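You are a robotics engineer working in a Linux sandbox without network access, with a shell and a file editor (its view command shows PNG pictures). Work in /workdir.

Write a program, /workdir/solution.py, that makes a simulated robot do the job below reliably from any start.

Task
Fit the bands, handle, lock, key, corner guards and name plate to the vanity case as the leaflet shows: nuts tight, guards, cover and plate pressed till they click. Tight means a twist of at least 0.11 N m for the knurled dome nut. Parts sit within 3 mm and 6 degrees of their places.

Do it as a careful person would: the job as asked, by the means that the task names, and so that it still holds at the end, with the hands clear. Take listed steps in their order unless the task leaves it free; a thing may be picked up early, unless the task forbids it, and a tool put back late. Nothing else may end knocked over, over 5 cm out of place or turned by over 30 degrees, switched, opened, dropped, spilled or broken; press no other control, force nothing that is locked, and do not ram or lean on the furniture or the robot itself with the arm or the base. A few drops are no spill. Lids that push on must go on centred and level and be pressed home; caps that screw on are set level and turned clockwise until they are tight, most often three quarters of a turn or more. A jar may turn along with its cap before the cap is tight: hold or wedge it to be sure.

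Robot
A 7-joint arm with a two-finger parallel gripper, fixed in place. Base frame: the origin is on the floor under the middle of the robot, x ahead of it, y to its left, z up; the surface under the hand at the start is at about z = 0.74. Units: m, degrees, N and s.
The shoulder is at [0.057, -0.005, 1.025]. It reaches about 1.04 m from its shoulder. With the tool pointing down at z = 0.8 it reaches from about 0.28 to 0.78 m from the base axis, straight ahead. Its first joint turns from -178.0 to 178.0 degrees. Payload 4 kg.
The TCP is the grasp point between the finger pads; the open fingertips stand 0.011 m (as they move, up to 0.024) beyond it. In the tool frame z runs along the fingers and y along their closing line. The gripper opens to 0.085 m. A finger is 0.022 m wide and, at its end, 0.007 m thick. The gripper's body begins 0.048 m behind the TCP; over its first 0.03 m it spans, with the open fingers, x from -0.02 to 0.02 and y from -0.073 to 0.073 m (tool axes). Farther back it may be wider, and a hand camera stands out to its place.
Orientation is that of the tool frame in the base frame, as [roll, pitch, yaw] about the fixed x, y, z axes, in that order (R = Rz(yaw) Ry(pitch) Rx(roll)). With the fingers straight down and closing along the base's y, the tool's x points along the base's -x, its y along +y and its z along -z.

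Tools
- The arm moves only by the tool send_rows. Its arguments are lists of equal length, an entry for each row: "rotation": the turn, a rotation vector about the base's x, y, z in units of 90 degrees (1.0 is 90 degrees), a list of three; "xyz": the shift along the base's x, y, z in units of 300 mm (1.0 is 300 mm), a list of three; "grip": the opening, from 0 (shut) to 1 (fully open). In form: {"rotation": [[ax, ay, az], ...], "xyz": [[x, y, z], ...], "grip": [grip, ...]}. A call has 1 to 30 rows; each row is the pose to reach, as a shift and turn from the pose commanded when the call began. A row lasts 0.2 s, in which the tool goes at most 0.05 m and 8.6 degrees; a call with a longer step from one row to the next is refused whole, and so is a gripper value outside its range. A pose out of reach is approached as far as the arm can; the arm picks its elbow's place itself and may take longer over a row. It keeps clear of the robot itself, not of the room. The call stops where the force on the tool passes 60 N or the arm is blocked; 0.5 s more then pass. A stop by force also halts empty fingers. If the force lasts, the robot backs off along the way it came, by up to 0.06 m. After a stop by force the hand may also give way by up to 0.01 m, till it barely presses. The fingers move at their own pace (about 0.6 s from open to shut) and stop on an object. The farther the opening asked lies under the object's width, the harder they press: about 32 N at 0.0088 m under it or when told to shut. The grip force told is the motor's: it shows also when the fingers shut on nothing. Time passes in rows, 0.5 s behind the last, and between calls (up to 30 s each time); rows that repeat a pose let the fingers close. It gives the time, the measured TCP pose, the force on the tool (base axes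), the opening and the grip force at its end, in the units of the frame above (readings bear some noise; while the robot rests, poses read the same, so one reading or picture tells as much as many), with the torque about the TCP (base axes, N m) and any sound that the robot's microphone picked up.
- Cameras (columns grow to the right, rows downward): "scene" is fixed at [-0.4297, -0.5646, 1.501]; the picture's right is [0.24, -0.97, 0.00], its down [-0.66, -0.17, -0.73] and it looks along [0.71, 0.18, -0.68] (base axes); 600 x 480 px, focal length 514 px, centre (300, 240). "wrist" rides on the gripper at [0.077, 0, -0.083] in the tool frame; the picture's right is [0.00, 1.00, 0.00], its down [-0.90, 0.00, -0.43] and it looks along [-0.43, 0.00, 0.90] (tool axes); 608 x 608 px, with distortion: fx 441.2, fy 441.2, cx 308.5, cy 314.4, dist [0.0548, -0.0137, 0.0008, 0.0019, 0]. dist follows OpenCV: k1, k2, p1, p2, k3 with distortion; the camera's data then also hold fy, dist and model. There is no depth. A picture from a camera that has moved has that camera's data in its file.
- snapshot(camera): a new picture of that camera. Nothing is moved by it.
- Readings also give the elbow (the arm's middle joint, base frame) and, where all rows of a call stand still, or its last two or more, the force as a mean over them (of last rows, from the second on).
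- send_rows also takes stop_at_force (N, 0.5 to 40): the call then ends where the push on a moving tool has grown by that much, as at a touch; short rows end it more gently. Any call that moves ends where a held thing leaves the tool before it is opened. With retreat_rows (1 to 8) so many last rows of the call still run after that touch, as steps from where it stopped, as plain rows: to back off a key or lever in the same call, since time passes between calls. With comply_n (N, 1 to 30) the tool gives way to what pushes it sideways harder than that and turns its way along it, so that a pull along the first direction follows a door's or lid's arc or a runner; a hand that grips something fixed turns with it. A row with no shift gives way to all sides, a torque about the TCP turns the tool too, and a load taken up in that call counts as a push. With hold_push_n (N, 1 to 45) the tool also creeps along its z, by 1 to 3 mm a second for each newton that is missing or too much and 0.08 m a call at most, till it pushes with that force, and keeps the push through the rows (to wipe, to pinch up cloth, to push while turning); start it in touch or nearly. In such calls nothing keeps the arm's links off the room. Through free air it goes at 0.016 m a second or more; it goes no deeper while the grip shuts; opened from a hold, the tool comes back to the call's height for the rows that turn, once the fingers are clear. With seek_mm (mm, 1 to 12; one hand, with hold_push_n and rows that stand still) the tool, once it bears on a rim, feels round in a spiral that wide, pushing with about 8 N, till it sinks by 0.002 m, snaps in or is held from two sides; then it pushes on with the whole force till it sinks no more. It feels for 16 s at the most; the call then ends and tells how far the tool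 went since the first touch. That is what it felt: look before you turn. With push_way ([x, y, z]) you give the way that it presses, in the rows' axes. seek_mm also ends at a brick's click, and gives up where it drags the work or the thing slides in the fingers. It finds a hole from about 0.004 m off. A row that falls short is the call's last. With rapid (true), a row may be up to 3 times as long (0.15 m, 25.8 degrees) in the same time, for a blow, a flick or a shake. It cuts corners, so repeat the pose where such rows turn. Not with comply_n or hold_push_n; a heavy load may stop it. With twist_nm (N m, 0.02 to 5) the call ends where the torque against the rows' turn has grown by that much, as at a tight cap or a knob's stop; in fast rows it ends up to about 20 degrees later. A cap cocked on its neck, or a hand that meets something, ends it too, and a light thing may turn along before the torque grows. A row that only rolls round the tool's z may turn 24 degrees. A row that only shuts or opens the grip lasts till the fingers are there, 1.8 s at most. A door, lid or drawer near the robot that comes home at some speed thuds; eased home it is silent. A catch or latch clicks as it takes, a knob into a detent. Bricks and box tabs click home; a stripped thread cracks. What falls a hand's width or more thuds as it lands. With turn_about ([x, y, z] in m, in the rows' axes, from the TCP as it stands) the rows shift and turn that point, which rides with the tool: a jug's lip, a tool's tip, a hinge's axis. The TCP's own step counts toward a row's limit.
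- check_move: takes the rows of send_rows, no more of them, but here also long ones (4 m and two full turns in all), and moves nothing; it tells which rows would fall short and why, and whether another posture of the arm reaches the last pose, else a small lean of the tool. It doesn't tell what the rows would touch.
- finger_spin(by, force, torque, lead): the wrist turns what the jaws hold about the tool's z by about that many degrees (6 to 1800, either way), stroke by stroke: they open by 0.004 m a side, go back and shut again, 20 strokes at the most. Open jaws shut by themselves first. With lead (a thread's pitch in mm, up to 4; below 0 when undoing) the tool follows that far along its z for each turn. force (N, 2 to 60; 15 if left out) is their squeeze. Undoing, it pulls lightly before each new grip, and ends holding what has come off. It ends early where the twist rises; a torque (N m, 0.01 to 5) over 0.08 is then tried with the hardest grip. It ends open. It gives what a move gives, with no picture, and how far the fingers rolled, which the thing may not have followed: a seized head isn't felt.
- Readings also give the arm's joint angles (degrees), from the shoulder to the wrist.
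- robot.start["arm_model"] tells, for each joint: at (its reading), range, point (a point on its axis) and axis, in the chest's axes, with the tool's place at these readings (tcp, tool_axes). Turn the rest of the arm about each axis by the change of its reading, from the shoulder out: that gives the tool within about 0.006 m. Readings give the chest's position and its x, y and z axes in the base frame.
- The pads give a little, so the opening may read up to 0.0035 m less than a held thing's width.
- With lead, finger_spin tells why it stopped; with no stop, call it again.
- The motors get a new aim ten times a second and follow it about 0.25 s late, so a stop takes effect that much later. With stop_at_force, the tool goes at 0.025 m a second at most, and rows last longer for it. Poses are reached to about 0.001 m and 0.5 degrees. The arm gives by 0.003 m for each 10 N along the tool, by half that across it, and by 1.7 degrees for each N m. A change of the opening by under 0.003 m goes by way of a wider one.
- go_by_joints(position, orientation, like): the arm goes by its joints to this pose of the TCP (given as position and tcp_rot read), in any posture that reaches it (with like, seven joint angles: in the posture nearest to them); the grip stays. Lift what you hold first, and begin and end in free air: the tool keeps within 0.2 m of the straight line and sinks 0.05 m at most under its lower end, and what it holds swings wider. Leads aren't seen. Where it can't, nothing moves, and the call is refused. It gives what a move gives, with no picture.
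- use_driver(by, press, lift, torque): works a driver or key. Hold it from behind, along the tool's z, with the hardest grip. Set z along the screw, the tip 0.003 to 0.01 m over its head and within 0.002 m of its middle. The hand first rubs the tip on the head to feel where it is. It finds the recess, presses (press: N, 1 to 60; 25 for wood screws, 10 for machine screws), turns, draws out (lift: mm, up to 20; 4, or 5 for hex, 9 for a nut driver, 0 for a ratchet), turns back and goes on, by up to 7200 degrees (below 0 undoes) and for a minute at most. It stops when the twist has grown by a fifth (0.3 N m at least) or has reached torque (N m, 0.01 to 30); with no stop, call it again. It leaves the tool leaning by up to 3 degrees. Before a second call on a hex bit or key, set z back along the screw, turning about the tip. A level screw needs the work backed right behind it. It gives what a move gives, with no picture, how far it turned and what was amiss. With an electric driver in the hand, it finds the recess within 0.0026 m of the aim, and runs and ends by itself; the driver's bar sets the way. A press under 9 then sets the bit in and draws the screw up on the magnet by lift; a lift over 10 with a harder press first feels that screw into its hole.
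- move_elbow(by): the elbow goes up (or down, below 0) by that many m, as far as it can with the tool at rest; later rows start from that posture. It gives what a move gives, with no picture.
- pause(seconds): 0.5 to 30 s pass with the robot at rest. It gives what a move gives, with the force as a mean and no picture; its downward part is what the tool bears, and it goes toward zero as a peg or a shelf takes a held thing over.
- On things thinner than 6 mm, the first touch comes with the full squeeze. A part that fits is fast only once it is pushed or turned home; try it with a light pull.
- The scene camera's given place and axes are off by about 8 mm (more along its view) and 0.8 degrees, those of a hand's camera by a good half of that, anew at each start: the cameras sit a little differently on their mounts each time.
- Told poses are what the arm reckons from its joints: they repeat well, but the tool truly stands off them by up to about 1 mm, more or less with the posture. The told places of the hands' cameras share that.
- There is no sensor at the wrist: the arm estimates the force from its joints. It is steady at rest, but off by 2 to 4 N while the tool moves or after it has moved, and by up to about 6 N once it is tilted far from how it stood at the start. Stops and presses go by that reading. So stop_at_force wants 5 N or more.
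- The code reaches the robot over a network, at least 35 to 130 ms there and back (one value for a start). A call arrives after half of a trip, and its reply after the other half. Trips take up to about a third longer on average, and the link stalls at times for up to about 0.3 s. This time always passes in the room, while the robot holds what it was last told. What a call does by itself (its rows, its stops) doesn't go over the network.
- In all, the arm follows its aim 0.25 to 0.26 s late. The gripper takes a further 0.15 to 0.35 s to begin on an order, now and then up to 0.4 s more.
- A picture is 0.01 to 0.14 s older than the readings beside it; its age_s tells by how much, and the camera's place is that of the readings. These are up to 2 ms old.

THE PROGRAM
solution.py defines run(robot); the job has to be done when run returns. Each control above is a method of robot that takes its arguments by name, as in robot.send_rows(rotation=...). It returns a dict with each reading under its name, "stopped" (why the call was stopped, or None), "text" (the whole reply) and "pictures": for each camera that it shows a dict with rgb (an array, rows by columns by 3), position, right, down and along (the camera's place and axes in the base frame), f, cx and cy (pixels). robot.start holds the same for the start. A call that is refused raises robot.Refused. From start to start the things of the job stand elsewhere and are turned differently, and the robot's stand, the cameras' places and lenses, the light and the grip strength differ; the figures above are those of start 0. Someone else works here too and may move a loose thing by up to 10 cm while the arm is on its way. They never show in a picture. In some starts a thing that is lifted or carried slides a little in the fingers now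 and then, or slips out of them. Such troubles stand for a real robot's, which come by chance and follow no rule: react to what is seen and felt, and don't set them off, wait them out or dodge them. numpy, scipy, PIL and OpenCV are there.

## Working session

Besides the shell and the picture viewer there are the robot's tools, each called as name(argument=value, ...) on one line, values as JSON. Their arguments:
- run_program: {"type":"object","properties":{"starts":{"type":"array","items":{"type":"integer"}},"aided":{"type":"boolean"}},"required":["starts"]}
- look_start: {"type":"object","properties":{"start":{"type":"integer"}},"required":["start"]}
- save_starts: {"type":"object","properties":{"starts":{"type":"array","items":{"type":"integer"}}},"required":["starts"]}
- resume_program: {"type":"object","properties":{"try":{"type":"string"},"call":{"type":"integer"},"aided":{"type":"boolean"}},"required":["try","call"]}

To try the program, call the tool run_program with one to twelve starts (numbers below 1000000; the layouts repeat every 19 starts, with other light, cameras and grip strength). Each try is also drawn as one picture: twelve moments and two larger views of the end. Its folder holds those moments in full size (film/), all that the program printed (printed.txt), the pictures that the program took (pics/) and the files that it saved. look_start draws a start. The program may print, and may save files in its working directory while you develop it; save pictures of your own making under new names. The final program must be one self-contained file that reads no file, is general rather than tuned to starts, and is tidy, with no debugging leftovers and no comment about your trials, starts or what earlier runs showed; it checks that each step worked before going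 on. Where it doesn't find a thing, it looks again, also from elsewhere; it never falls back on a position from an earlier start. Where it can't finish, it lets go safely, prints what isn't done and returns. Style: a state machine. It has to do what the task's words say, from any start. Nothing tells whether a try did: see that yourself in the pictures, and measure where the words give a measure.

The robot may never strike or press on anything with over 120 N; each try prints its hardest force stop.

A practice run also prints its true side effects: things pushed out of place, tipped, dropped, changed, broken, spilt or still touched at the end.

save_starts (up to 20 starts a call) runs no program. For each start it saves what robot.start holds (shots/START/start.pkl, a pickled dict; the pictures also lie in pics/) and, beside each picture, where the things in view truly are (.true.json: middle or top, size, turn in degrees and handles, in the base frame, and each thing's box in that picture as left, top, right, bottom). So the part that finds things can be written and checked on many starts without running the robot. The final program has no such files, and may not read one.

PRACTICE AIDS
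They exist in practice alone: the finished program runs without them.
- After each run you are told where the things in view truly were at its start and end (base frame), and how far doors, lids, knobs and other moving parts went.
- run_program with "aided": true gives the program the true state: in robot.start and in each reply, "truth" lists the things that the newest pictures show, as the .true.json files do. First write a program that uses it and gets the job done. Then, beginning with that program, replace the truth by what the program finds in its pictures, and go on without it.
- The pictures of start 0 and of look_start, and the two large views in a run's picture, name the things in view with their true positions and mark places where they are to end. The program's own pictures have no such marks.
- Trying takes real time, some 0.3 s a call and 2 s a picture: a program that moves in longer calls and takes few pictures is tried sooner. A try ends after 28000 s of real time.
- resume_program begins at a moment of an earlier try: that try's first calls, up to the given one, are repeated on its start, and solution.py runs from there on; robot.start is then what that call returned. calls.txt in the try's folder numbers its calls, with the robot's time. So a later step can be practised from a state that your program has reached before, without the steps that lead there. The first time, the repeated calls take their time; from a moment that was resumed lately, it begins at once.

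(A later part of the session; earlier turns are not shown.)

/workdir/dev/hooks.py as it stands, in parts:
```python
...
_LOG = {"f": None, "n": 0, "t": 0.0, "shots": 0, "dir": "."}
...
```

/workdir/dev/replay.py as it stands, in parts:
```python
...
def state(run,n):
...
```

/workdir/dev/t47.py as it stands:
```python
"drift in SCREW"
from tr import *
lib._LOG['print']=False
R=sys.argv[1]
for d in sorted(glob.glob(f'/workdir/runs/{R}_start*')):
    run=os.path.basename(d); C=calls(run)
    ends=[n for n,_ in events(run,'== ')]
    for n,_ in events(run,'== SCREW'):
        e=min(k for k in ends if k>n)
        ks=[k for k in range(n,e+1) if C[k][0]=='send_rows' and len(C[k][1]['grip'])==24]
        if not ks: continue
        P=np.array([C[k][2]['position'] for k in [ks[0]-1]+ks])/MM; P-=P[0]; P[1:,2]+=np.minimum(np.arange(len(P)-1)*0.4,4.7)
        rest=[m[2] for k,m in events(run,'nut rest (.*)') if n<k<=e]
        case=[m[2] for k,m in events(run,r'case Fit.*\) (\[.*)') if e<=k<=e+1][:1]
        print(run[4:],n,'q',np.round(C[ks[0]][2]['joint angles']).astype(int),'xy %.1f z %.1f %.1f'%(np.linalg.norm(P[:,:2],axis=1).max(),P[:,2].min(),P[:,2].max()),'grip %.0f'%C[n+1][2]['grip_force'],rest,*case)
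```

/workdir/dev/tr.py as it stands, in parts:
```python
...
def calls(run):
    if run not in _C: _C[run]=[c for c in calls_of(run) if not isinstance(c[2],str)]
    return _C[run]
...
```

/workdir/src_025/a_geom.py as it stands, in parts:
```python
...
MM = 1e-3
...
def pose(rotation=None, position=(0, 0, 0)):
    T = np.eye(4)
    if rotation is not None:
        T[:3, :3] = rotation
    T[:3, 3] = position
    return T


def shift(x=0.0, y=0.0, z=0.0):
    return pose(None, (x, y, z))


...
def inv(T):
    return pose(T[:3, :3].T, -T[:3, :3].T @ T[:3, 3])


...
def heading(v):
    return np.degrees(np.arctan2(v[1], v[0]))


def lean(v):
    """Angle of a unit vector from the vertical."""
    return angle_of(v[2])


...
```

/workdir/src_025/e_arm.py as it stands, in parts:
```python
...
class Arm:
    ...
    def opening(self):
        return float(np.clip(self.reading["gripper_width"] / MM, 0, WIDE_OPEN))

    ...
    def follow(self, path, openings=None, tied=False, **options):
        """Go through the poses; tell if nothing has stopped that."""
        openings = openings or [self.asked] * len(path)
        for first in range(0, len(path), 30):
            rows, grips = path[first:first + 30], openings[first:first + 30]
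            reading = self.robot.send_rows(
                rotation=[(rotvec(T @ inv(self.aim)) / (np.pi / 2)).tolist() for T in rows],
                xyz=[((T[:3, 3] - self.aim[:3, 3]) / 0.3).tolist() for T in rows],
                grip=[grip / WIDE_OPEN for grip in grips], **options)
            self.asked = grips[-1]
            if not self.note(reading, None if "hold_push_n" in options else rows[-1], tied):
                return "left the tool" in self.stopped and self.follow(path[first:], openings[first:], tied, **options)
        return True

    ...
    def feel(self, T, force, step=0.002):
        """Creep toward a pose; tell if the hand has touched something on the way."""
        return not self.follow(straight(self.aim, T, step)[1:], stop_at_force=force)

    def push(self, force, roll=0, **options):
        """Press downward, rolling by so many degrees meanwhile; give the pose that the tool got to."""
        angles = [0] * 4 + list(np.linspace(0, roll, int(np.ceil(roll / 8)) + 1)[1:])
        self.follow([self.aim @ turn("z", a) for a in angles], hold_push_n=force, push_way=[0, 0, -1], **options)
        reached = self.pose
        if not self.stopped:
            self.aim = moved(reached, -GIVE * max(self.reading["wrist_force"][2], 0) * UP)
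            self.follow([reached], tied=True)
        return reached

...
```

```bash
cd /workdir && cat src/c_parts.py
```

```text
# ---------------------------------------------------------------- the kit (sizes in mm)

@dataclass
class Pinch:
    """A way to have a part between the pads."""
    centre: tuple           # the point midway between the pads
    spin: float             # the closing line, as a turn of the part's y about its z
    width: float
    depth: float            # how far past the centre the fingertips should reach
    floor: float = None     # a level of the part that the fingertips have to stay above
    cost: float = 0.0
    under: float = 0.0      # how far the fingertips may reach below the part's foot
    flat: bool = True       # whether the pads lie on flat faces, which square the part up
    roll: float = 0.0       # how far the closing line rises out of the part's level
    bite: float = 0.2       # how far inside the pads' rim the centre has to be

    @property
    def axes(self):
        return shift(*np.multiply(self.centre, MM)) @ turn("z", self.spin) @ turn("x", 180 + self.roll)


@dataclass(eq=False)
class Kind:
    name: str
    shape: Shape
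    material: str
    symmetry: float         # the turn about z after which the part is the same; 0 if it is round
    pinches: list
    rests: list             # how it can lie: the lean of its z, and the heading in it of the side that is up
    entry: float            # how far over its seat it first meets the case
    fastening: str = None
    faintness: float = 0.0  # by how much its outline shows worse than that of other parts

    def lying(self, tilt, side):
        """The pose in which it leans so, with its middle over the origin and its foot at z = 0."""
        T = turn("y", -tilt) @ turn("z", -side) @ shift(*-self.shape.middle)
        return moved(T, -UP * apply(T, self.shape.corners)[:, 2].min())

    def twins(self, T):
        """All poses in which the part stands as it does at T."""
        return [T @ turn("z", a) for a in np.arange(0, 360, self.symmetry or 15)]

    def attitudes(self):
        """Poses with the part's middle at the origin, in which it is turned every way that can be told apart."""
        lengthwise = turn("z", 90 * np.ptp(self.shape.corners, axis=0)[:2].argmax()) @ shift(*-self.shape.middle)
        step, steepest = min(20, 0.42 / self.shape.radius), 50 if self.shape.radius > 0.035 else 80
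        for pitch in range(-75 * (self.symmetry == 360), steepest if self.symmetry else 1, 15):
            spins = np.arange(0, 360 if pitch or self.symmetry == 360 else 180, step / np.cos(np.radians(pitch)))
            for spin, roll in itertools.product(spins, np.arange(0, 360, 22.5)):
                yield turn("z", spin) @ turn("y", pitch) @ turn("x", roll) @ lengthwise

    @property
    def resting_ups(self):
        """The directions in the part that are up as it lies in its various ways, the usual one first."""
        return np.array([twin[2, :3] for rest in self.rests for twin in self.twins(self.lying(*rest))])

    def toppled(self, ups):
        """The directions in the part that end up on top if it is let go with these on top, and how far it falls."""
        centre = np.average(self.shape.cores, axis=0, weights=self.shape.volumes)
        arms = self.shape.corners[ConvexHull(self.shape.corners).vertices] - centre
        ends = ups
        for _ in range(400):
            foot = arms[(ends @ arms.T).argmin(axis=1)]
            ends = unit(ends + 0.02 * unit(foot - ends * np.sum(foot * ends, axis=1, keepdims=True)))
        return ends, (ends @ arms.T).min(axis=1) - (ups @ arms.T).min(axis=1)

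    def tipped(self, T, up, share=1.0):
        """The pose after the part has tipped over its lowest corner, so much of the way till this direction is up."""
        foot = shift(*min(apply(T, self.shape.corners), key=itemgetter(2)))
        T = foot @ between(np.eye(4), righting(T[:3, :3] @ up), share) @ inv(foot) @ T
        return moved(T, (foot[2, 3] - apply(T, self.shape.corners)[:, 2].min()) * UP)

    def misfit(self, A, B):
        """Distance and angle between two poses of the part, its symmetry allowed for."""
        distance = np.linalg.norm(apply(A, self.shape.middle) - apply(B, self.shape.middle))
        if not self.symmetry:
            return distance, lean(A[:3, :3].T @ B[:3, 2])
        return distance, min(gap(A, twin)[1] for twin in self.twins(B))


def guard_shape():
    wall = np.array([[x, y, z] for x in (0, 3)
                     for y, z in ((3, 0), (-27.5, 0), (-27.5, -10), (-17.8, -17.8), (3, -17.8))])
    top = np.array([[x, y, z] for z in (0, 3)
                    for x, y in ((3, 3), (-27.5, 3), (-27.5, -18.5), (-18.5, -27.5), (3, -27.5))])
    knob = lathe([(9.47, 3), (9.47, 11.25), (6.5, 14.7), (3.9, 15.5), (0.5, 16)], -13.75, -13.75)
    return Shape([top, wall, wall[:, [1, 0, 2]], knob], spacing=1)


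def handle_shape():
    angle = np.radians([4, 17, 31, 45, 60, 75, 90, 105, 120, 135, 149, 163, 176])
    radius = np.array([50.35, 49.8, 48.8, 47.4, 44.65, 41.65, 40.25])
    path = np.r_[radius, radius[-2::-1]][:, None] * np.c_[np.cos(angle), np.sin(angle)] + (0, 0.3)
    section = ring(6.9, 0, sides=16)
    hoops = [np.c_[x + section[:, 0] * dz, section[:, 1], z - section[:, 0] * dx]
             for (x, z), (dx, dz) in zip(path, unit(np.gradient(path, axis=0)))]
    tabs = [box(s * 44.1, s * 89.6, -8.9, 8.9, 0, 3.4) for s in (1, -1)]
    lips = [box(s * 84.3, s * 89.6, -8.9, 8.9, 3.4, 7.2) for s in (1, -1)]
    return Shape(tabs + lips + [np.vstack(pair) for pair in zip(hoops, hoops[1:])], creases=0.3)


def key_shape():
    head = np.array([[s * x, y, z] for s in (1, -1) for y in (-1.1, 1.1)
                     for x, z in ((3.4, 15.7), (10.7, 23.3), (10.7, 32.3), (7.2, 35.9))])
    return Shape([head, slab(6.8, 2.2, 0.8, 15.7)], spacing=1, creases=1)


def stud_holes(z):
    return [ring(3.27, z, 0, y) for y in (-28, 28)]


GUARD = Kind("corner guard", guard_shape(), "brass", 360,
             [Pinch((-13.75, -13.75, 8), a, 19, 4, 3, flat=False) for a in range(0, 180, 15)]
             + [Pinch((-12.25, -12.25, -3), 45, 43.5, 8, cost=2, flat=False)]
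             + [Pinch((-12.25, -4, -1), 90, 31, 8, cost=2), Pinch((-4, -12.25, -1), 0, 31, 8, cost=2)],
             [(42.2, 45), (131, 180), (131, 270), (116, 45), (146, 225), (90, 0), (90, 90), (90, 180), (90, 270)], 18, "press")
STITCHES = [np.array([[x, -80, 4], [x, 80, 4]]) for x in (-11.25, 11.25)]
BAND = Kind("band", Shape([slab(27.5, 169.3, 0, 4)], stud_holes(4), STITCHES, under=stud_holes(0)), "leather", 180,
            [Pinch((0, y, 2), 90, 28, 4, cost=abs(y) / 15, under=3) for y in (0, -15, 15, -45, 45, -72, 72)], [(0, 0), (180, 0)], 23)
SADDLE = Kind("saddle", Shape([box(-10.85, 10.85, s * 9.85, s * 38.75, 0, 7.75) for s in (1, -1)]
                              + [slab(21.7, 19.7, 0, 3.3)], stud_holes(7.75), under=stud_holes(0), spacing=1), "steel", 180,
              [Pinch((0, 0, 2), 90, 22, 4, under=3), Pinch((0, 0, 4), 0, 78, 4, cost=3)], [(0, 0), (180, 0), (90, 0)], 19)
HANDLE = Kind("handle", handle_shape(), "leather", 180,
              [Pinch((0, 0, 40.5), 0, 14, 9, cost=abs(roll) / 30, flat=False, roll=roll, bite=2) for roll in range(-75, 91, 15)]
              + [Pinch((s * x, 0, z), -90 * s, width, 6, cost=4, flat=False, roll=roll, bite=2)
                 for s in (1, -1) for x, z, width, roll in ((66, 4, 47.5, 0), (46.2, 14.4, 17, 21), (40.6, 24.5, 17, 37))],
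              [(0, 0), (93, 90)], 5)
BRIDGE = Kind("bridge", Shape([slab(19.8, 77.6, 0, 3.5), np.vstack([slab(14, 19.4, 3.5, 10.5), slab(11, 16.4, 3.5, 12)])],
                              stud_holes(3.5), under=stud_holes(0), spacing=1), "brass", 180,
              [Pinch((0, 0, 8.5), 0, 19.5, 3.5, 4), Pinch((0, 0, 8.5), 90, 14, 3.5, 4),
               Pinch((0, 0, 2), 90, 20, 2, cost=1), Pinch((0, 0, 2), 0, 78, 4, cost=4)], [(0, 0), (180, 0), (113, 0)], 11)
NUT_WIDTH, NUT_HEIGHT, NUT_TRAVEL, THREAD_PITCH = 18.0, 15.6, 4.7, 0.8
NUT = Kind("nut", Shape([lathe([(8.93, 0), (8.93, 9), (6.6, 12.65), (3.8, 14.7), (2, 15.6)])], under=[ring(2.9, 0)], spacing=1), "brass", 0,
           [Pinch((0, 0, 5.5), a, NUT_WIDTH, 3.5) for a in range(0, 180, 15)], [(0, 0), (90, 0), (180, 0)], 8, "screw")
BARREL = Kind("lock barrel", Shape([slab(29.2, 17.2, 0, 9.1), slab(18.3, 12.3, 9.1, 20.7)], [frame(9.5, 3.6, 20.7)],
                                   spacing=1, creases=1), "dark", 180,
              [Pinch((0, 0, 16), 0, 12.5, 5, 9.5), Pinch((0, 0, 16), 90, 18.5, 5, 9.5, cost=0.3),
               Pinch((0, 0, 5), 90, 30, 5, cost=2), Pinch((0, 0, 5), 0, 18, 5, cost=2)], [(0, 0), (96, 90), (115, 0), (180, 0)], 10)
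PLATE = Kind("name plate", Shape([slab(49.4, 23.2, 0, 6.45)], [frame(42.2, 16.3, 7.2)], under=[frame(45, 19, 0)], spacing=1), "label", 180,
             [Pinch((0, 0, 4), 0, 24, 3), Pinch((0, 0, 4), 90, 50, 3, cost=0.5)], [(0, 0), (180, 90), (90, 90)], 3, "press")
COVER = Kind("lock cover", Shape(walls(42.3, 30.4, 37, 25, 0, 10.4) + walls(42.3, 30.4, 20.7, 14.85, 10.4, 13.4), spacing=1), "brass", 180,
             [Pinch((0, 0, 8), 0, 31, 5), Pinch((0, 0, 8), 90, 43, 5, cost=0.3)], [(0, 0), (180, 90), (90, 90), (90, 0)], 21, "press")
KEY = Kind("key", key_shape(), "steel", 180,
           [Pinch((0, 0, 29), 0, 2.2, 7), Pinch((0, 0, 28), 90, 22, 5, cost=2, under=3)], [(90, 90), (0, 0)], 12, faintness=0.12)

WAISTS = {BAND: 2.0, NUT: 4.5, PLATE: 3.2}      # the levels about which parts can be overturned and look much the same
BAND_STITCHES = Shape([], seams=STITCHES, mute=[slab(27, 169, 0, 4)])
NUT_BORE = Shape([], under=[ring(2.9, 0)], mute=[slab(12, 12, 0, 9)], spacing=1)

CASE_SIZE = np.array([300, 170, 85])
STUDS = [(x, y) for x in (-70, 70) for y in (-28, 28)]
LOCK_Y, PLATE_Y = -56, 54
CASE = Shape([lathe([(2.5, 0), (2.5, 19.8), (1.7, 22.5)], x, y, 12) for x, y in STUDS],
             [ring(4, 0.2, x, y) for x in (-135.9, 135.9) for y in (-70.95, 70.95)]
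             + [frame(44.4, 18.4, 2.8, 0, PLATE_Y), frame(36.3, 24.3, 9.45, 0, LOCK_Y), frame(30.9, 18.9, 9.45, 0, LOCK_Y)],
             [frame(286, 156, 0)], [slab(36.3, 24.3, 0, 9.45, 0, LOCK_Y)], spacing=2)
CASE_BODY = Shape([slab(*CASE_SIZE[:2], -CASE_SIZE[2], 0), *(solid / MM for solid in CASE.solids)], spacing=3)
CASE_TRIM = CASE.solids + [MM * solid for solid in (
    slab(45, 19, 0, 3, 0, PLATE_Y), *(slab(30, 6, -85, 0, x, y) for x in (-70, 70) for y in (-86, 86)))]

BOARD = slab(248.3, 308.4, 0, 9)
RAIL_TRAY = Shape([BOARD] + [slab(229, width, 9, 18, 0, y) for y, width in ((-104.8, 7.7), (-20, 7.7), (57.9, 5.8), (93.8, 5.8))],
                  spacing=3)
KEY_STAND = (74.65, -9.8)
KEY_RACK = Shape([slab(29.5, 6.15, 9, 21, KEY_STAND[0], KEY_STAND[1] + y) for y in (-4.8, 4.8)], spacing=3)
BLOCK_TRAY = Shape([BOARD, slab(139, 13.6, 9, 18, -40, 57.1), *(solid / MM for solid in KEY_RACK.solids)]
                   + [slab(25.6, 25.6, 9, 31, x, -111.6) for x in (-88, -30, 28, 86)], spacing=3)
LEAFLET_LEAN = shift(z=6) @ turn("y", 30)
LEAFLET = Shape([apply(LEAFLET_LEAN, box(0, 3, -211, 211, 0, 298))], spacing=4)
LEAFLET_STAND = Shape([np.vstack([box(-4, 152, -211, 211, 0, 0), box(145, 152, -211, 211, 265, 265)])], spacing=5)
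KEY_LEANINGS = [shift(z=5 * MM) @ turn("x", a) @ shift(z=-5 * MM) for a in (0, -3.5, 3.5)]     # in its slot
HOLDERS = {HANDLE: SADDLE, KEY: BARREL}     # parts that go into other parts, which have some play


def seat(x, y, z, spin=0):
    return shift(x * MM, y * MM, z * MM) @ turn("z", spin)


TRAY_SEATS = {KEY: seat(*KEY_STAND, 9), PLATE: seat(-40, 57.1, 18)}     # on the tray with the blocks
LEAFLET_STEPS = (
    [(GUARD, seat(x, y, -1, spin)) for x, y, spin in ((150, 85, 0), (-150, 85, 90), (-150, -85, 180), (150, -85, 270))]
    + [(BAND, seat(x, 0, 0)) for x in (-70, 70)]
    + [(SADDLE, seat(x, 0, 4)) for x in (-70, 70)]
    + [(HANDLE, seat(0, 0, 7.4))]
    + [(BRIDGE, seat(x, 0, 12)) for x in (-70, 70)]
    + [(NUT, seat(x, y, 16)) for x, y in STUDS]
    + [(BARREL, seat(0, LOCK_Y, 0)), (PLATE, seat(0, PLATE_Y, 0)), (COVER, seat(0, LOCK_Y, 0)), (KEY, seat(0, LOCK_Y, 9))])
```

```bash
cd /workdir && ./py dev/t47.py 025; cat dev/tr.py | head -60; ls runs | tail -30
```

```text
start19 406 q [-53  52   3  56  -2  72 -51] xy 0.9 z 0.0 1.5 grip 17 ['-0.300 -2.770'] [0.13 -0.19 0.12 | -0.0 -0.0 -0.0]
start19 484 q [-59  54   2  52  -1  74 -47] xy 1.4 z -0.7 1.0 grip 17 ['-0.200 -2.502'] [-0.39 -1.17 0.17 | 0.0 -0.0 0.4]
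start19 560 q [-54  35   3  92  -2  53 -48] xy 1.1 z -1.9 0.0 grip 19 ['-0.300 -2.505'] [0.71 -0.00 0.42 | 0.0 -0.0 0.1]
start19 640 q [-59  36   5  89  -3  55 -41] xy 2.3 z -1.2 0.4 grip 17 ['-0.300 -2.620'] [-0.64 -0.88 0.01 | 0.0 0.0 -0.4]
start20 424 q [-42  44   0  75   0  62  27] xy 1.2 z -1.0 2.4 grip 34 ['-0.400 -2.809'] [-0.83 -0.20 0.08 | -0.0 0.0 -0.1]
start20 541 q [-43  51  -1  59   1  69  27] xy 2.9 z -0.9 2.5 grip 36 ['-0.200 -2.897'] [-0.58 -1.13 0.14 | 0.0 0.0 0.8]
start20 613 q [-59  45  -5  72   4  64  39] xy 1.5 z 0.0 2.7 grip 31 ['-0.400 -3.042'] [-0.00 -0.75 0.03 | 0.0 -0.0 -0.1]
start20 685 q [-55  52   0  56   0  71  41] xy 2.5 z -0.1 1.1 grip 35 ['-0.500 -3.060'] [1.03 -1.34 0.09 | 0.0 -0.0 -0.7]
start21 451 q [-32  46   0  71   0  63  18] xy 1.5 z 0.0 2.4 grip 34 ['-0.400 -1.431'] [-1.21 -1.64 0.16 | -0.0 0.0 0.2]
start21 525 q [-34  54  -1  55   1  72  18] xy 2.3 z 0.0 3.6 grip 28 ['-0.500 -1.302'] [0.11 -1.17 -0.25 | -0.0 -0.0 0.6]
start21 597 q [-51  44  -9  75   7  62  27] xy 1.0 z 0.0 3.0 grip 32 ['-0.300 -1.440'] [0.04 -0.29 0.10 | -0.0 -0.0 -0.0]
start21 671 q [-46  51   1  59  -1  69  32] xy 4.9 z 0.0 3.8 grip 28 []
start21 716 q [-40  52  14  59 -12  71  39] xy 8.4 z 0.0 5.0 grip 34 ['-3.500 -13.441']
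start22 384 q [ -4  26   2 110  -1  45 -44] xy 1.7 z -0.2 1.1 grip 22 ['-0.400 -2.802'] [-0.43 0.22 -0.11 | 0.0 0.0 -0.1]
start22 456 q [  3  24   1 112  -1  45 -51] xy 2.0 z -0.6 0.6 grip 25 ['-0.300 -2.751'] [-0.70 -1.32 -0.10 | -0.0 0.0 0.6]
start22 532 q [ -1  40   2  82  -1  58 -47] xy 1.4 z 0.0 1.7 grip 24 ['-0.100 -2.782'] [0.05 -0.47 -0.01 | -0.0 -0.0 -0.1]
start22 606 q [  5  39   2  84  -2  57 -52] xy 3.2 z -0.5 1.4 grip 26 ['-0.300 -2.895'] [-0.09 -1.05 -0.09 | -0.0 0.0 -0.3]
start23 391 q [-48  46   1  69  -1  64  40] xy 1.2 z -0.5 1.1 grip 29 ['-0.400 -2.128'] [-0.71 0.05 -0.13 | -0.0 -0.0 -0.1]
start23 463 q [-48  54   0  52   0  74  39] xy 0.6 z -0.3 0.6 grip 26 ['-0.300 -2.001'] [-0.43 -0.89 -0.13 | 0.0 0.0 0.4]
start23 555 q [-59  52   5  58  -4  71  55] xy 1.4 z -0.8 1.4 grip 31 ['-0.000 -2.465'] [0.37 -0.09 0.03 | 0.0 -0.0 0.1]
start23 723 q [-60  61  -2  38   2  81  50] xy 2.0 z -0.7 0.2 grip 26 ['-0.400 -1.924'] [0.80 -1.27 0.13 | 0.0 0.0 -0.7]
start24 433 q [-55  22   1 116   0  42 -56] xy 1.3 z -0.5 0.7 grip 29 ['-0.000 -3.503'] [-1.19 -0.06 0.07 | -0.0 0.0 -0.1]
start24 507 q [-47  22  -1 115   0  42 114] xy 1.3 z -0.4 0.5 grip 31 ['-0.600 -3.290'] [-0.89 -0.99 0.28 | -0.0 -0.0 0.5]
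start24 581 q [-53  37   3  88  -2  55 -55] xy 1.6 z -0.4 1.0 grip 26 ['-0.500 -3.238'] [0.02 -0.47 0.04 | 0.0 -0.0 -0.1]
start24 677 q [-49  37  -2  88   2  55 115] xy 2.3 z 0.0 1.2 grip 31 ['-0.400 -3.198'] [-0.48 -1.79 0.32 | -0.1 0.1 -0.6]
start28 458 q [ 20  21   1 117   0  42 -58] xy 1.0 z -1.0 0.8 grip 30 ['-0.400 -3.109'] [-1.26 -0.36 -0.08 | 0.0 0.0 -0.1]
start28 632 q [ 26  22  -3 116   2  42 110] xy 1.7 z -1.5 0.0 grip 37 ['0.100 -3.532'] [-0.95 -0.85 0.04 | 0.0 -0.0 0.6]
start28 704 q [ 12  36 -12  90   9  54 -66] xy 1.6 z -0.8 0.5 grip 35 ['-0.300 -3.128'] [0.13 -0.82 -0.02 | 0.0 -0.0 -0.1]
start29 403 q [-42  37   0  87   0  55  28] xy 1.7 z 0.0 2.1 grip 22 ['-0.100 -2.629'] [-1.54 -0.86 0.03 | -0.0 0.0 0.1]
start29 497 q [-41  44   1  73  -1  62  28] xy 1.7 z -0.6 0.1 grip 19 ['-0.100 -2.413'] [-0.33 -1.25 0.01 | -0.0 0.0 0.7]
start29 569 q [-60  39  -4  84   3  57  42] xy 1.2 z -0.8 0.8 grip 20 ['-0.500 -2.302'] [-0.20 -0.27 -0.18 | 0.0 0.0 -0.1]
start29 643 q [-56  46   0  71   0  64  42] xy 3.0 z -1.3 0.9 grip 20 ['-0.300 -2.498'] [1.72 -1.50 -0.09 | -0.0 -0.0 -0.9]
start31 372 q [-29  45  16  73 -13  64  32] xy 1.0 z -1.8 0.0 grip 29 ['-0.600 -3.946'] [-0.21 -0.26 -0.05 | -0.0 -0.0 -0.0]
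start31 477 q [-37  52   1  57  -1  71  24] xy 2.3 z -3.0 1.1 grip 30 ['-2.000 -2.272']
start31 565 q [-44  53 -14  56  12  72  16] xy 4.5 z 0.0 9.7 grip 34 []
start31 591 q [-44  53 -15  57  13  72  16] xy 7.9 z -5.5 11.7 grip 33 []
start31 630 q [-40  52  -6  57   5  72  19] xy 10.0 z -0.2 7.3 grip 28 []
start32 384 q [-59  31 -16 101  12  49 100] xy 1.0 z 0.0 1.2 grip 23 ['-0.300 -3.020'] [-0.28 0.02 0.16 | 0.0 0.0 -0.1]
start32 479 q [-42  32  -2  98   1  51 102] xy 2.2 z 0.0 0.9 grip 24 ['-0.300 -2.731'] [-0.13 -0.86 0.22 | 0.0 -0.0 0.6]
start32 577 q [-51  45  -2  71   2  63 112] xy 1.8 z 0.0 2.8 grip 24 ['-0.400 -2.987'] [0.22 -0.18 0.14 | 0.0 0.0 -0.2]
start32 671 q [-46  47  -2  68   2  65 107] xy 5.3 z 0.0 4.4 grip 21 ['-0.400 -2.746'] [0.30 -0.96 0.31 | -0.0 0.1 -0.5]
start36 362 q [ -6  29   2 104  -1  47 -37] xy 1.2 z -0.7 1.0 grip 18 ['-0.400 -3.034'] [-0.52 -0.15 -0.07 | -0.0 -0.0 -0.0]
start36 436 q [  2  27   2 107  -1  46 -45] xy 1.9 z -0.3 0.9 grip 17 ['-0.400 -2.941'] [-0.97 -1.35 -0.06 | -0.0 0.0 0.8]
start36 512 q [ -1  44   1  75   0  62 -43] xy 1.8 z 0.0 2.4 grip 16 ['-0.400 -2.892'] [0.05 -0.25 0.03 | -0.0 -0.0 -0.0]
start36 627 q [  4  42   0  78   0  60 -47] xy 3.1 z -1.0 1.7 grip 18 ['-0.500 -2.943'] [0.75 -0.04 -0.17 | 0.0 0.0 -0.2]
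start37 488 q [-51  35   2  92  -1  53  28] xy 1.4 z -0.4 2.7 grip 23 ['-0.700 -3.185'] [-0.33 0.13 0.19 | -0.0 -0.0 -0.1]
start37 564 q [-50  29   1 104   0  48  26] xy 1.6 z -0.6 0.7 grip 24 ['-0.100 -3.833'] [-0.28 -1.05 -0.02 | 0.0 -0.0 0.5]
start37 658 q [-35  38   2  87  -1  55  12] xy 1.9 z -0.3 2.2 grip 21 ['-0.400 -3.085'] [0.56 -0.22 0.18 | 0.0 -0.0 0.0]
start37 785 q [-34  32   0  97   0  51   8] xy 1.9 z -0.7 1.8 grip 24 ['-0.300 -3.495'] [0.61 -0.59 0.02 | -0.0 -0.0 -0.5]
"truth helpers"
from replay import *
NAMES={GUARD:'corner guard',BAND:'leather band',SADDLE:'saddle',HANDLE:'leather handle',BRIDGE:'bridge',NUT:'nut',BARREL:'barrel',PLATE:'name plate',COVER:'cover',KEY:'key'}
KINDS={k.name:k for k in NAMES}
_C={}
def calls(run):
    if run not in _C: _C[run]=[c for c in calls_of(run) if not isinstance(c[2],str)]
    return _C[run]
def truths(run,kind,a,b):
    out={}
    for c in calls(run)[a:b+1]:
        if c[0]=='snapshot':
            for t in c[2].get('truth',[]):
                if NAMES[kind] in t['name']: out[tuple(np.round(np.array(t['centre'])/0.004))]=t
    return list(out.values())
def events(run,pat):
    import re
    return [(int(m[1]),m) for l in open(f'/workdir/runs/{run}/log.txt') if (m:=re.match(r'(\d+) \d+s '+pat,l))]
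def drops(R):
    for d in sorted(glob.glob(f'/workdir/runs/{R}_start*')):
        run=os.path.basename(d)
        for n,m in events(run,r'DROP (.*?) \['):
            kind=KINDS[m[2]]; end=min([k for k,_ in events(run,'at grasp') if k>n]+[n+60])
            before=truths(run,kind,0,n-3); at=np.array(calls(run)[n][2]['position'])
            new=[t for t in truths(run,kind,n+2,end) if all(np.linalg.norm(np.subtract(t['centre'],u['centre']))>0.003 for u in before)]
            yield run,n,kind,min(new,key=lambda t:np.linalg.norm(t['centre'][:2]-at[:2]),default=None),end,at
def crop(v,p,r,size=150,text=''):
    c=v.project(np.array(p)); k=size/2/(r*v.focal[0]/np.linalg.norm(v.eye-p))
    im=cv2.warpAffine(v.rgb,np.array([[k,0,size/2-c[0]*k],[0,k,size/2-c[1]*k]]),(size,size),flags=cv2.INTER_CUBIC)
    cv2.putText(im,text,(2,11),0,0.4,(255,255,0),1,cv2.LINE_AA); return im
022_start10
022_start12
022_start13
022_start17
022_start18
022_start2
022_start3
022_start4
022_start5
022_start9
023_start0
023_start14
023_start6
024_start1
024_start17
024_start3
024_start4
024_start9
025_start19
025_start20
025_start21
025_start22
025_start23
025_start24
025_start28
025_start29
025_start31
025_start32
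025_start36
025_start37
```

```bash
cd /workdir && cat > dev/t48.py <<'EOF'
"positions in SCREW relative to the stud (case frame, mm)"
from tr import *
lib._LOG['print']=False
run,n=sys.argv[1].split(':'); run=run.replace('/','_start'); n=int(n); m=int(sys.argv[2]) if len(sys.argv)>2 else 50
job=state(run,n); C=calls(run)
P=job.table.case.pose@shift(*job.part.place[:2,3])
for k in range(n-2,min(n+m,len(C))):
    name,kw,r=C[k]
    if 'position' not in r: print(k,name); continue
    T=pose(Rotation.from_euler('xyz',r['tcp_rot'],degrees=True).as_matrix(),r['position']); L=inv(P)@T
    d=P[:3,:3].T@np.array(kw['xyz'][-1])*300 if 'xyz' in kw else np.zeros(3)
    print(k,'%2d'%len(kw.get('grip',[])),'cmd %5.1f %5.1f %5.1f'%tuple(d),'| at %5.1f %5.1f %5.1f y%6.1f t%.1f'%(*L[:3,3]/MM,heading(L[:3,1]),lean(-L[:3,2])),'w%.1f'%(r['gripper_width']*1000),'F %5.1f %5.1f %5.1f'%tuple(P[:3,:3].T@r['wrist_force']),{a:b for a,b in kw.items() if a in('hold_push_n','stop_at_force','comply_n')} or '',(r['stopped'] or '')[:50])
EOF
./py dev/t48.py 025/21:671 45; ./py dev/t48.py 025/19:406 50
```

```text
669 snapshot
670  1 cmd  -0.1   0.2  -2.9 | at  -0.1  -0.5  53.6 y  29.9 t0.1 w17.9 F   0.2  -0.5  -1.4  
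671  8 cmd   0.0  -0.0 -15.0 | at   0.1   0.2  49.4 y  29.9 t0.2 w17.9 F   0.1  -0.6  -0.9 {'stop_at_force': 6} stopped in row 6: the force on the tool changed by
672 12 cmd   0.0   0.0   0.0 | at  -0.2  -0.1  48.5 y -29.7 t0.3 w17.6 F   0.8  -1.8   3.7 {'hold_push_n': 4} 
673  1 cmd   0.0   0.0   1.1 | at  -0.2  -0.1  48.5 y -29.7 t0.3 w17.6 F   0.9  -1.6   2.6  
674  1 cmd   0.0   0.0   0.0 | at  -0.1  -0.1  49.0 y -29.8 t0.3 w22.7 F   0.7  -0.3  -0.9  
675  9 cmd   0.2   0.1  -1.2 | at  -1.3   0.7  45.1 y  30.1 t0.3 w22.7 F  -1.1   2.7  -3.1  
676 24 cmd   0.0   0.0   0.0 | at  -0.5   0.7  45.8 y  29.9 t0.0 w22.7 F  -2.2   1.0  -1.0  
677  1 cmd   1.3  -0.7   1.8 | at   0.2   0.2  45.9 y  29.9 t0.2 w22.7 F  -3.2   4.2  -3.2  
678 24 cmd   0.0   0.0   0.0 | at  -0.3   0.4  47.1 y  30.5 t0.2 w22.7 F  -1.4   3.3  -3.3  
679  1 cmd  -0.2  -0.2   0.6 | at   0.3   0.3  47.6 y  30.3 t0.2 w22.7 F  -0.9   2.9  -3.5  
680 24 cmd   0.0   0.0   0.0 | at  -0.1   0.1  48.1 y  30.4 t0.3 w22.7 F  -1.1   2.6  -1.5  
681  1 cmd  -0.2  -0.1  -0.9 | at   0.2  -0.0  48.1 y  30.2 t0.3 w22.7 F  -1.4   2.4  -0.7  
682 24 cmd   0.0   0.0   0.0 | at  -0.6  -0.3  46.9 y  30.1 t0.3 w22.7 F  -1.3   1.5  -0.9  
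683  1 cmd  -0.1   0.0  -1.1 | at  -0.3  -0.3  46.9 y  29.9 t0.1 w22.7 F  -1.2   1.1  -0.6  
684 24 cmd   0.0   0.0   0.0 | at   0.0  -0.2  45.7 y  30.1 t0.2 w22.7 F  -1.9   3.0  -2.6  
685  1 cmd   0.1   0.1  -0.7 | at   0.5  -0.1  45.8 y  30.3 t0.2 w22.7 F  -1.8   2.3  -1.7  
686 24 cmd   0.0   0.0   0.0 | at   0.2  -0.1  44.9 y  30.2 t0.1 w22.7 F  -1.6   3.2  -2.8  
687  1 cmd  -0.1   0.0  -0.5 | at   0.4  -0.2  45.0 y  30.1 t0.1 w22.7 F  -1.4   3.0  -3.2  
688 24 cmd   0.0   0.0   0.0 | at  -0.3  -0.4  44.3 y  29.9 t0.3 w22.7 F  -0.8   2.7  -1.9  
689  1 cmd  -0.1   0.0  -0.4 | at   0.1  -0.4  44.4 y  29.7 t0.1 w22.7 F  -0.7   3.5  -1.9  
690 24 cmd   0.0   0.0   0.0 | at  -0.3  -0.3  44.3 y  30.3 t0.2 w22.7 F  -1.5   1.9  -2.5  
691  1 cmd  -0.0   0.1  -0.4 | at   0.2  -0.4  44.4 y  30.0 t0.1 w22.7 F  -0.7   1.8  -2.0  
692 24 cmd   0.0   0.0   0.0 | at   0.1  -0.4  43.7 y  30.2 t0.5 w22.4 F  -1.2   2.3  -2.4  
693  1 cmd  -0.0   0.0  -0.4 | at   0.4  -0.5  43.7 y  29.9 t0.4 w22.4 F  -1.3   2.2  -1.8  
694 24 cmd   0.0   0.0   0.0 | at   0.5  -0.5  43.3 y  30.0 t0.3 w22.4 F  -1.2   2.2  -2.4  
695  1 cmd  -0.0   0.1  -0.4 | at   0.8  -0.5  43.3 y  29.8 t0.3 w22.7 F  -1.5   1.7  -0.7  
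696 24 cmd   0.0   0.0   0.0 | at   0.4  -0.4  42.9 y  30.1 t0.2 w23.7 F  -0.1   1.7  -1.3  
697  1 cmd  -0.1   0.1  -0.4 | at   0.8  -0.4  42.9 y  29.6 t0.1 w23.7 F  -0.4   2.1  -0.1  
698 24 cmd   0.0   0.0   0.0 | at   0.7  -0.6  42.1 y  29.9 t0.3 w22.7 F   0.5   2.7  -0.0  
699  1 cmd  -0.1   0.0  -0.3 | at   0.7  -0.6  42.1 y  29.9 t0.2 w22.7 F   0.5   2.7  -0.3  
700 24 cmd   0.0   0.0   0.0 | at   2.4  -2.6  41.5 y  -6.7 t0.4 w17.9 F   1.0   2.4  -1.8  stopped in row 12: the held thing left the tool; t
701  0 cmd   0.0   0.0   0.0 | at   2.4  -2.6  41.5 y  -6.7 t0.4 w17.9 F   1.2   2.2  -2.1  
702  1 cmd   0.0   0.0   0.0 | at   2.5  -2.6  42.3 y  -6.7 t0.4 w30.1 F   1.7   1.1  -1.8  
703  4 cmd   0.2   0.2  40.0 | at   2.7  -1.6  82.3 y  -6.8 t0.4 w30.1 F   1.1   0.8  -1.7  
704  2 cmd  -3.6 -25.1  26.0 | at  -1.3 -26.9 108.2 y  -1.9 t0.6 w30.1 F   1.0  -0.2  -1.8  
705  1 cmd   0.0   0.0   0.0 | at  -0.9 -26.7 108.1 y  -1.8 t0.5 w85.1 F   0.6  -0.2  -1.9  
706 snapshot
707  8 cmd  10.9 -11.9  -5.3 | at   9.2 -38.8 102.8 y -46.9 t24.5 w85.1 F   0.0   0.3  -1.0  
708 snapshot
709  1 cmd   0.0   0.0   0.0 | at   9.9 -38.9 102.7 y -47.1 t24.4 w30.4 F   0.7   0.4  -1.2  
710  5 cmd  -7.4  36.0 -24.7 | at   2.6  -3.0  77.7 y -25.0 t0.2 w30.4 F   0.4   0.6  -1.4  
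711 snapshot
712  1 cmd   0.1   0.0 -16.6 | at   2.7  -2.7  62.0 y -25.5 t0.3 w30.4 F   1.5   0.3  -0.4  
713  5 cmd  -0.1  -0.0 -18.1 | at   2.3  -2.8  43.3 y -26.0 t0.2 w30.4 F   1.2   0.9  -0.3 {'stop_at_force': 8} 
714  1 cmd   0.0   0.0   0.0 | at   2.4  -2.9  43.6 y -26.0 t0.1 w17.6 F   1.5   0.5   0.1  
715  7 cmd   0.1   0.0  30.0 | at   3.0  -4.5  43.5 y -26.1 t0.2 w17.6 F   2.1  -2.9  -0.6 {'stop_at_force': 8} stopped in row 3: the force on the tool changed by
404 snapshot
405  1 cmd   0.2   0.0  -2.7 | at  -0.2  -0.2  52.4 y  30.0 t0.2 w17.6 F   0.5   1.1   1.0  
406  8 cmd   0.0  -0.0 -15.0 | at  -0.2  -0.6  46.8 y  30.0 t0.1 w17.6 F  -1.3   1.4   0.2 {'stop_at_force': 6} stopped in row 5: the force on the tool changed by
407 12 cmd   0.0   0.0   0.0 | at  -0.3  -0.7  46.5 y -30.0 t0.1 w17.3 F  -0.7   1.1   3.5 {'hold_push_n': 4} 
408  1 cmd  -0.0   0.0   1.0 | at  -0.3  -0.7  46.5 y -30.0 t0.1 w17.3 F  -1.4   1.2   2.1  
409  1 cmd   0.0   0.0   0.0 | at   0.1  -0.3  46.2 y -30.0 t0.1 w22.7 F  -1.6   1.8   1.5  
410  9 cmd   0.3   0.7   0.8 | at  -0.1  -0.0  46.6 y  30.2 t0.3 w22.7 F  -0.4  -0.2  -0.4  
411 24 cmd   0.0   0.0   0.0 | at  -0.1   0.4  46.6 y  30.4 t0.1 w22.7 F  -0.9   0.3  -0.8  
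412  1 cmd   0.1   0.0   0.3 | at   0.5   0.4  48.0 y  29.7 t0.2 w22.7 F  -0.0   1.1   0.3  
413 24 cmd   0.0   0.0   0.0 | at   0.8   0.2  47.5 y  30.2 t0.4 w22.7 F  -0.4   0.8  -0.1  
414  1 cmd  -0.3  -0.2  -1.0 | at  -0.6   0.0  45.6 y  29.9 t0.4 w22.7 F  -0.3   1.3   1.2  
415 24 cmd   0.0   0.0   0.0 | at  -0.2  -0.3  46.8 y  30.3 t0.1 w22.7 F   0.4   1.9  -0.5  
416  1 cmd   0.2  -0.0  -0.1 | at   0.1   0.4  46.6 y  30.0 t0.1 w22.7 F   0.0   1.2  -0.7  
417 24 cmd   0.0   0.0   0.0 | at   0.1   0.6  45.4 y  30.0 t0.1 w22.7 F   0.8   0.5   0.1  
418  1 cmd  -0.0  -0.1  -0.5 | at   0.1   0.6  45.3 y  30.0 t0.1 w22.7 F   0.8   0.7   0.0  
419 24 cmd   0.0   0.0   0.0 | at  -0.0   0.1  45.8 y  30.3 t0.2 w22.7 F   0.3   0.4  -0.7  
420  1 cmd  -0.0  -0.1  -0.3 | at  -0.0   0.2  45.8 y  29.9 t0.1 w22.7 F   0.1   0.2  -1.0  
421 24 cmd   0.0   0.0   0.0 | at  -0.4  -0.2  46.1 y  30.3 t0.1 w22.7 F   1.0   0.4  -0.3  
422  1 cmd   0.0  -0.0  -0.5 | at   0.1  -0.0  45.2 y  29.9 t0.2 w22.7 F  -0.2   1.4  -1.0  
423 24 cmd   0.0   0.0   0.0 | at   0.1  -0.2  44.8 y  30.3 t0.1 w22.7 F   0.3   0.5  -0.6  
424  1 cmd  -0.0   0.0  -0.4 | at  -0.1  -0.4  44.7 y  30.1 t0.1 w22.7 F  -0.6   0.5   0.1  
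425 24 cmd   0.0   0.0   0.0 | at  -0.4   0.2  44.8 y  30.2 t0.2 w22.7 F   0.3   0.4  -1.0  
426  1 cmd   0.0   0.0  -0.4 | at   0.1   0.3  44.2 y  29.9 t0.2 w22.7 F   0.0   1.6  -0.2  
427 24 cmd   0.0   0.0   0.0 | at   0.2   0.0  44.6 y  30.4 t0.3 w22.7 F  -0.0   1.4  -0.5  
428  1 cmd  -0.0  -0.0  -0.4 | at   0.6   0.0  43.5 y  30.2 t0.1 w22.7 F   0.8   0.5  -0.1  
429 24 cmd   0.0   0.0   0.0 | at  -0.5  -0.4  44.1 y  30.4 t0.1 w22.7 F   1.0   0.9  -0.6  
430  1 cmd  -0.1  -0.0  -0.4 | at  -0.1  -0.3  43.6 y  30.0 t0.1 w22.7 F   0.7   0.7   0.1  
431 24 cmd   0.0   0.0   0.0 | at   0.4   0.2  43.5 y  30.1 t0.1 w22.7 F  -0.7   0.8  -0.5  
432  1 cmd   0.0   0.0  -0.4 | at   0.6   0.0  43.0 y  29.9 t0.1 w22.7 F  -0.2   0.3   0.6  
433 24 cmd   0.0   0.0   0.0 | at  -0.0   0.1  42.9 y  30.1 t0.0 w23.7 F  -0.8   1.4  -1.5  
434  1 cmd  -0.1  -0.0  -0.3 | at  -0.2   0.1  42.9 y  29.9 t0.1 w23.7 F   0.3   1.6   0.2  
435 24 cmd   0.0   0.0   0.0 | at  -0.1   0.1  42.8 y  30.2 t0.1 w23.2 F   0.0   0.9  -1.5  
436  1 cmd   0.0  -0.0  -2.0 | at  -0.2   0.1  40.2 y  30.0 t0.1 w23.2 F  -0.5   0.2   0.6  
437  1 cmd   0.0   0.0   0.0 | at  -0.4  -0.1  40.3 y  30.0 t0.1 w17.6 F  -1.7   0.2  -0.0  
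438 11 cmd   0.0   0.0   0.0 | at   0.1  -0.1  39.7 y -25.7 t0.2 w17.9 F   1.9  -2.1   7.2 {'hold_push_n': 8} 
439  1 cmd  -0.0   0.0   2.2 | at   0.1  -0.1  39.7 y -25.7 t0.2 w17.9 F   1.1  -1.6   4.2  
440  1 cmd   0.0   0.0   0.0 | at   0.5   0.0  40.1 y -25.8 t0.2 w23.2 F  -0.6   0.0  -0.4  
441  1 cmd  -0.1   0.1   3.4 | at   0.6   0.1  40.1 y -26.3 t0.3 w23.2 F  -1.0   1.6  -0.0  
442  9 cmd  -0.6  -0.1   0.5 | at  -0.4  -0.0  41.2 y  30.1 t0.0 w23.2 F  -0.4  -0.0  -0.3  
443  1 cmd   0.0   0.0   0.0 | at  -0.4  -0.0  41.4 y  30.1 t0.0 w17.9 F  -0.5  -0.2  -0.2  
444 11 cmd   0.0   0.0   0.0 | at   0.6   0.7  39.8 y -25.5 t0.4 w17.6 F   4.0   2.3   7.6 {'hold_push_n': 8} 
445  1 cmd  -0.0   0.0   2.3 | at   0.6   0.7  39.8 y -25.6 t0.4 w17.6 F   4.1   1.1   5.0  
446  1 cmd   0.0   0.0   0.0 | at   0.6   0.6  39.7 y -25.5 t0.3 w22.7 F  -1.2   1.1  -0.8  
447  1 cmd  -0.6  -0.7   3.3 | at  -1.5  -0.5  41.0 y -26.6 t0.4 w22.7 F  -0.8   2.0  -0.0  
448  9 cmd   1.5   0.5   1.6 | at   0.3   0.3  42.2 y  30.1 t0.1 w22.7 F  -1.0   0.4   0.1  
449 16 cmd   0.0   0.0   0.0 | at   0.2  -0.4  42.9 y  30.1 t0.2 w23.7 F  -0.6   0.3  -0.0  
450  1 cmd  -0.3  -0.3  20.4 | at   0.2  -0.3  62.4 y  30.0 t0.1 w23.7 F  -0.8   1.0  -0.4  
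451  1 cmd   0.0   0.0   0.0 | at   0.2  -0.4  62.6 y  30.0 t0.1 w0.0 F  -0.4  -0.2   0.3  
452  6 cmd  -0.1   0.1 -11.9 | at   0.2  -0.6  55.1 y  30.0 t0.1 w0.0 F  -0.3   1.2   2.7 {'stop_at_force': 5} stopped in row 6: the force on the tool changed by
453  4 cmd   0.0   0.0   0.0 | at   0.1  -0.6  55.1 y  30.0 t0.1 w0.0 F   0.1   1.3   5.1 {'hold_push_n': 5} 
454  1 cmd  -0.0   0.0   1.5 | at   0.2  -0.5  55.1 y  30.0 t0.1 w0.0 F  -0.6   1.7   2.1  
455  2 cmd  -0.1   0.6  22.5 | at  -0.4   0.5  77.5 y  30.0 t0.1 w0.0 F  -0.7   0.3  -2.4  
```

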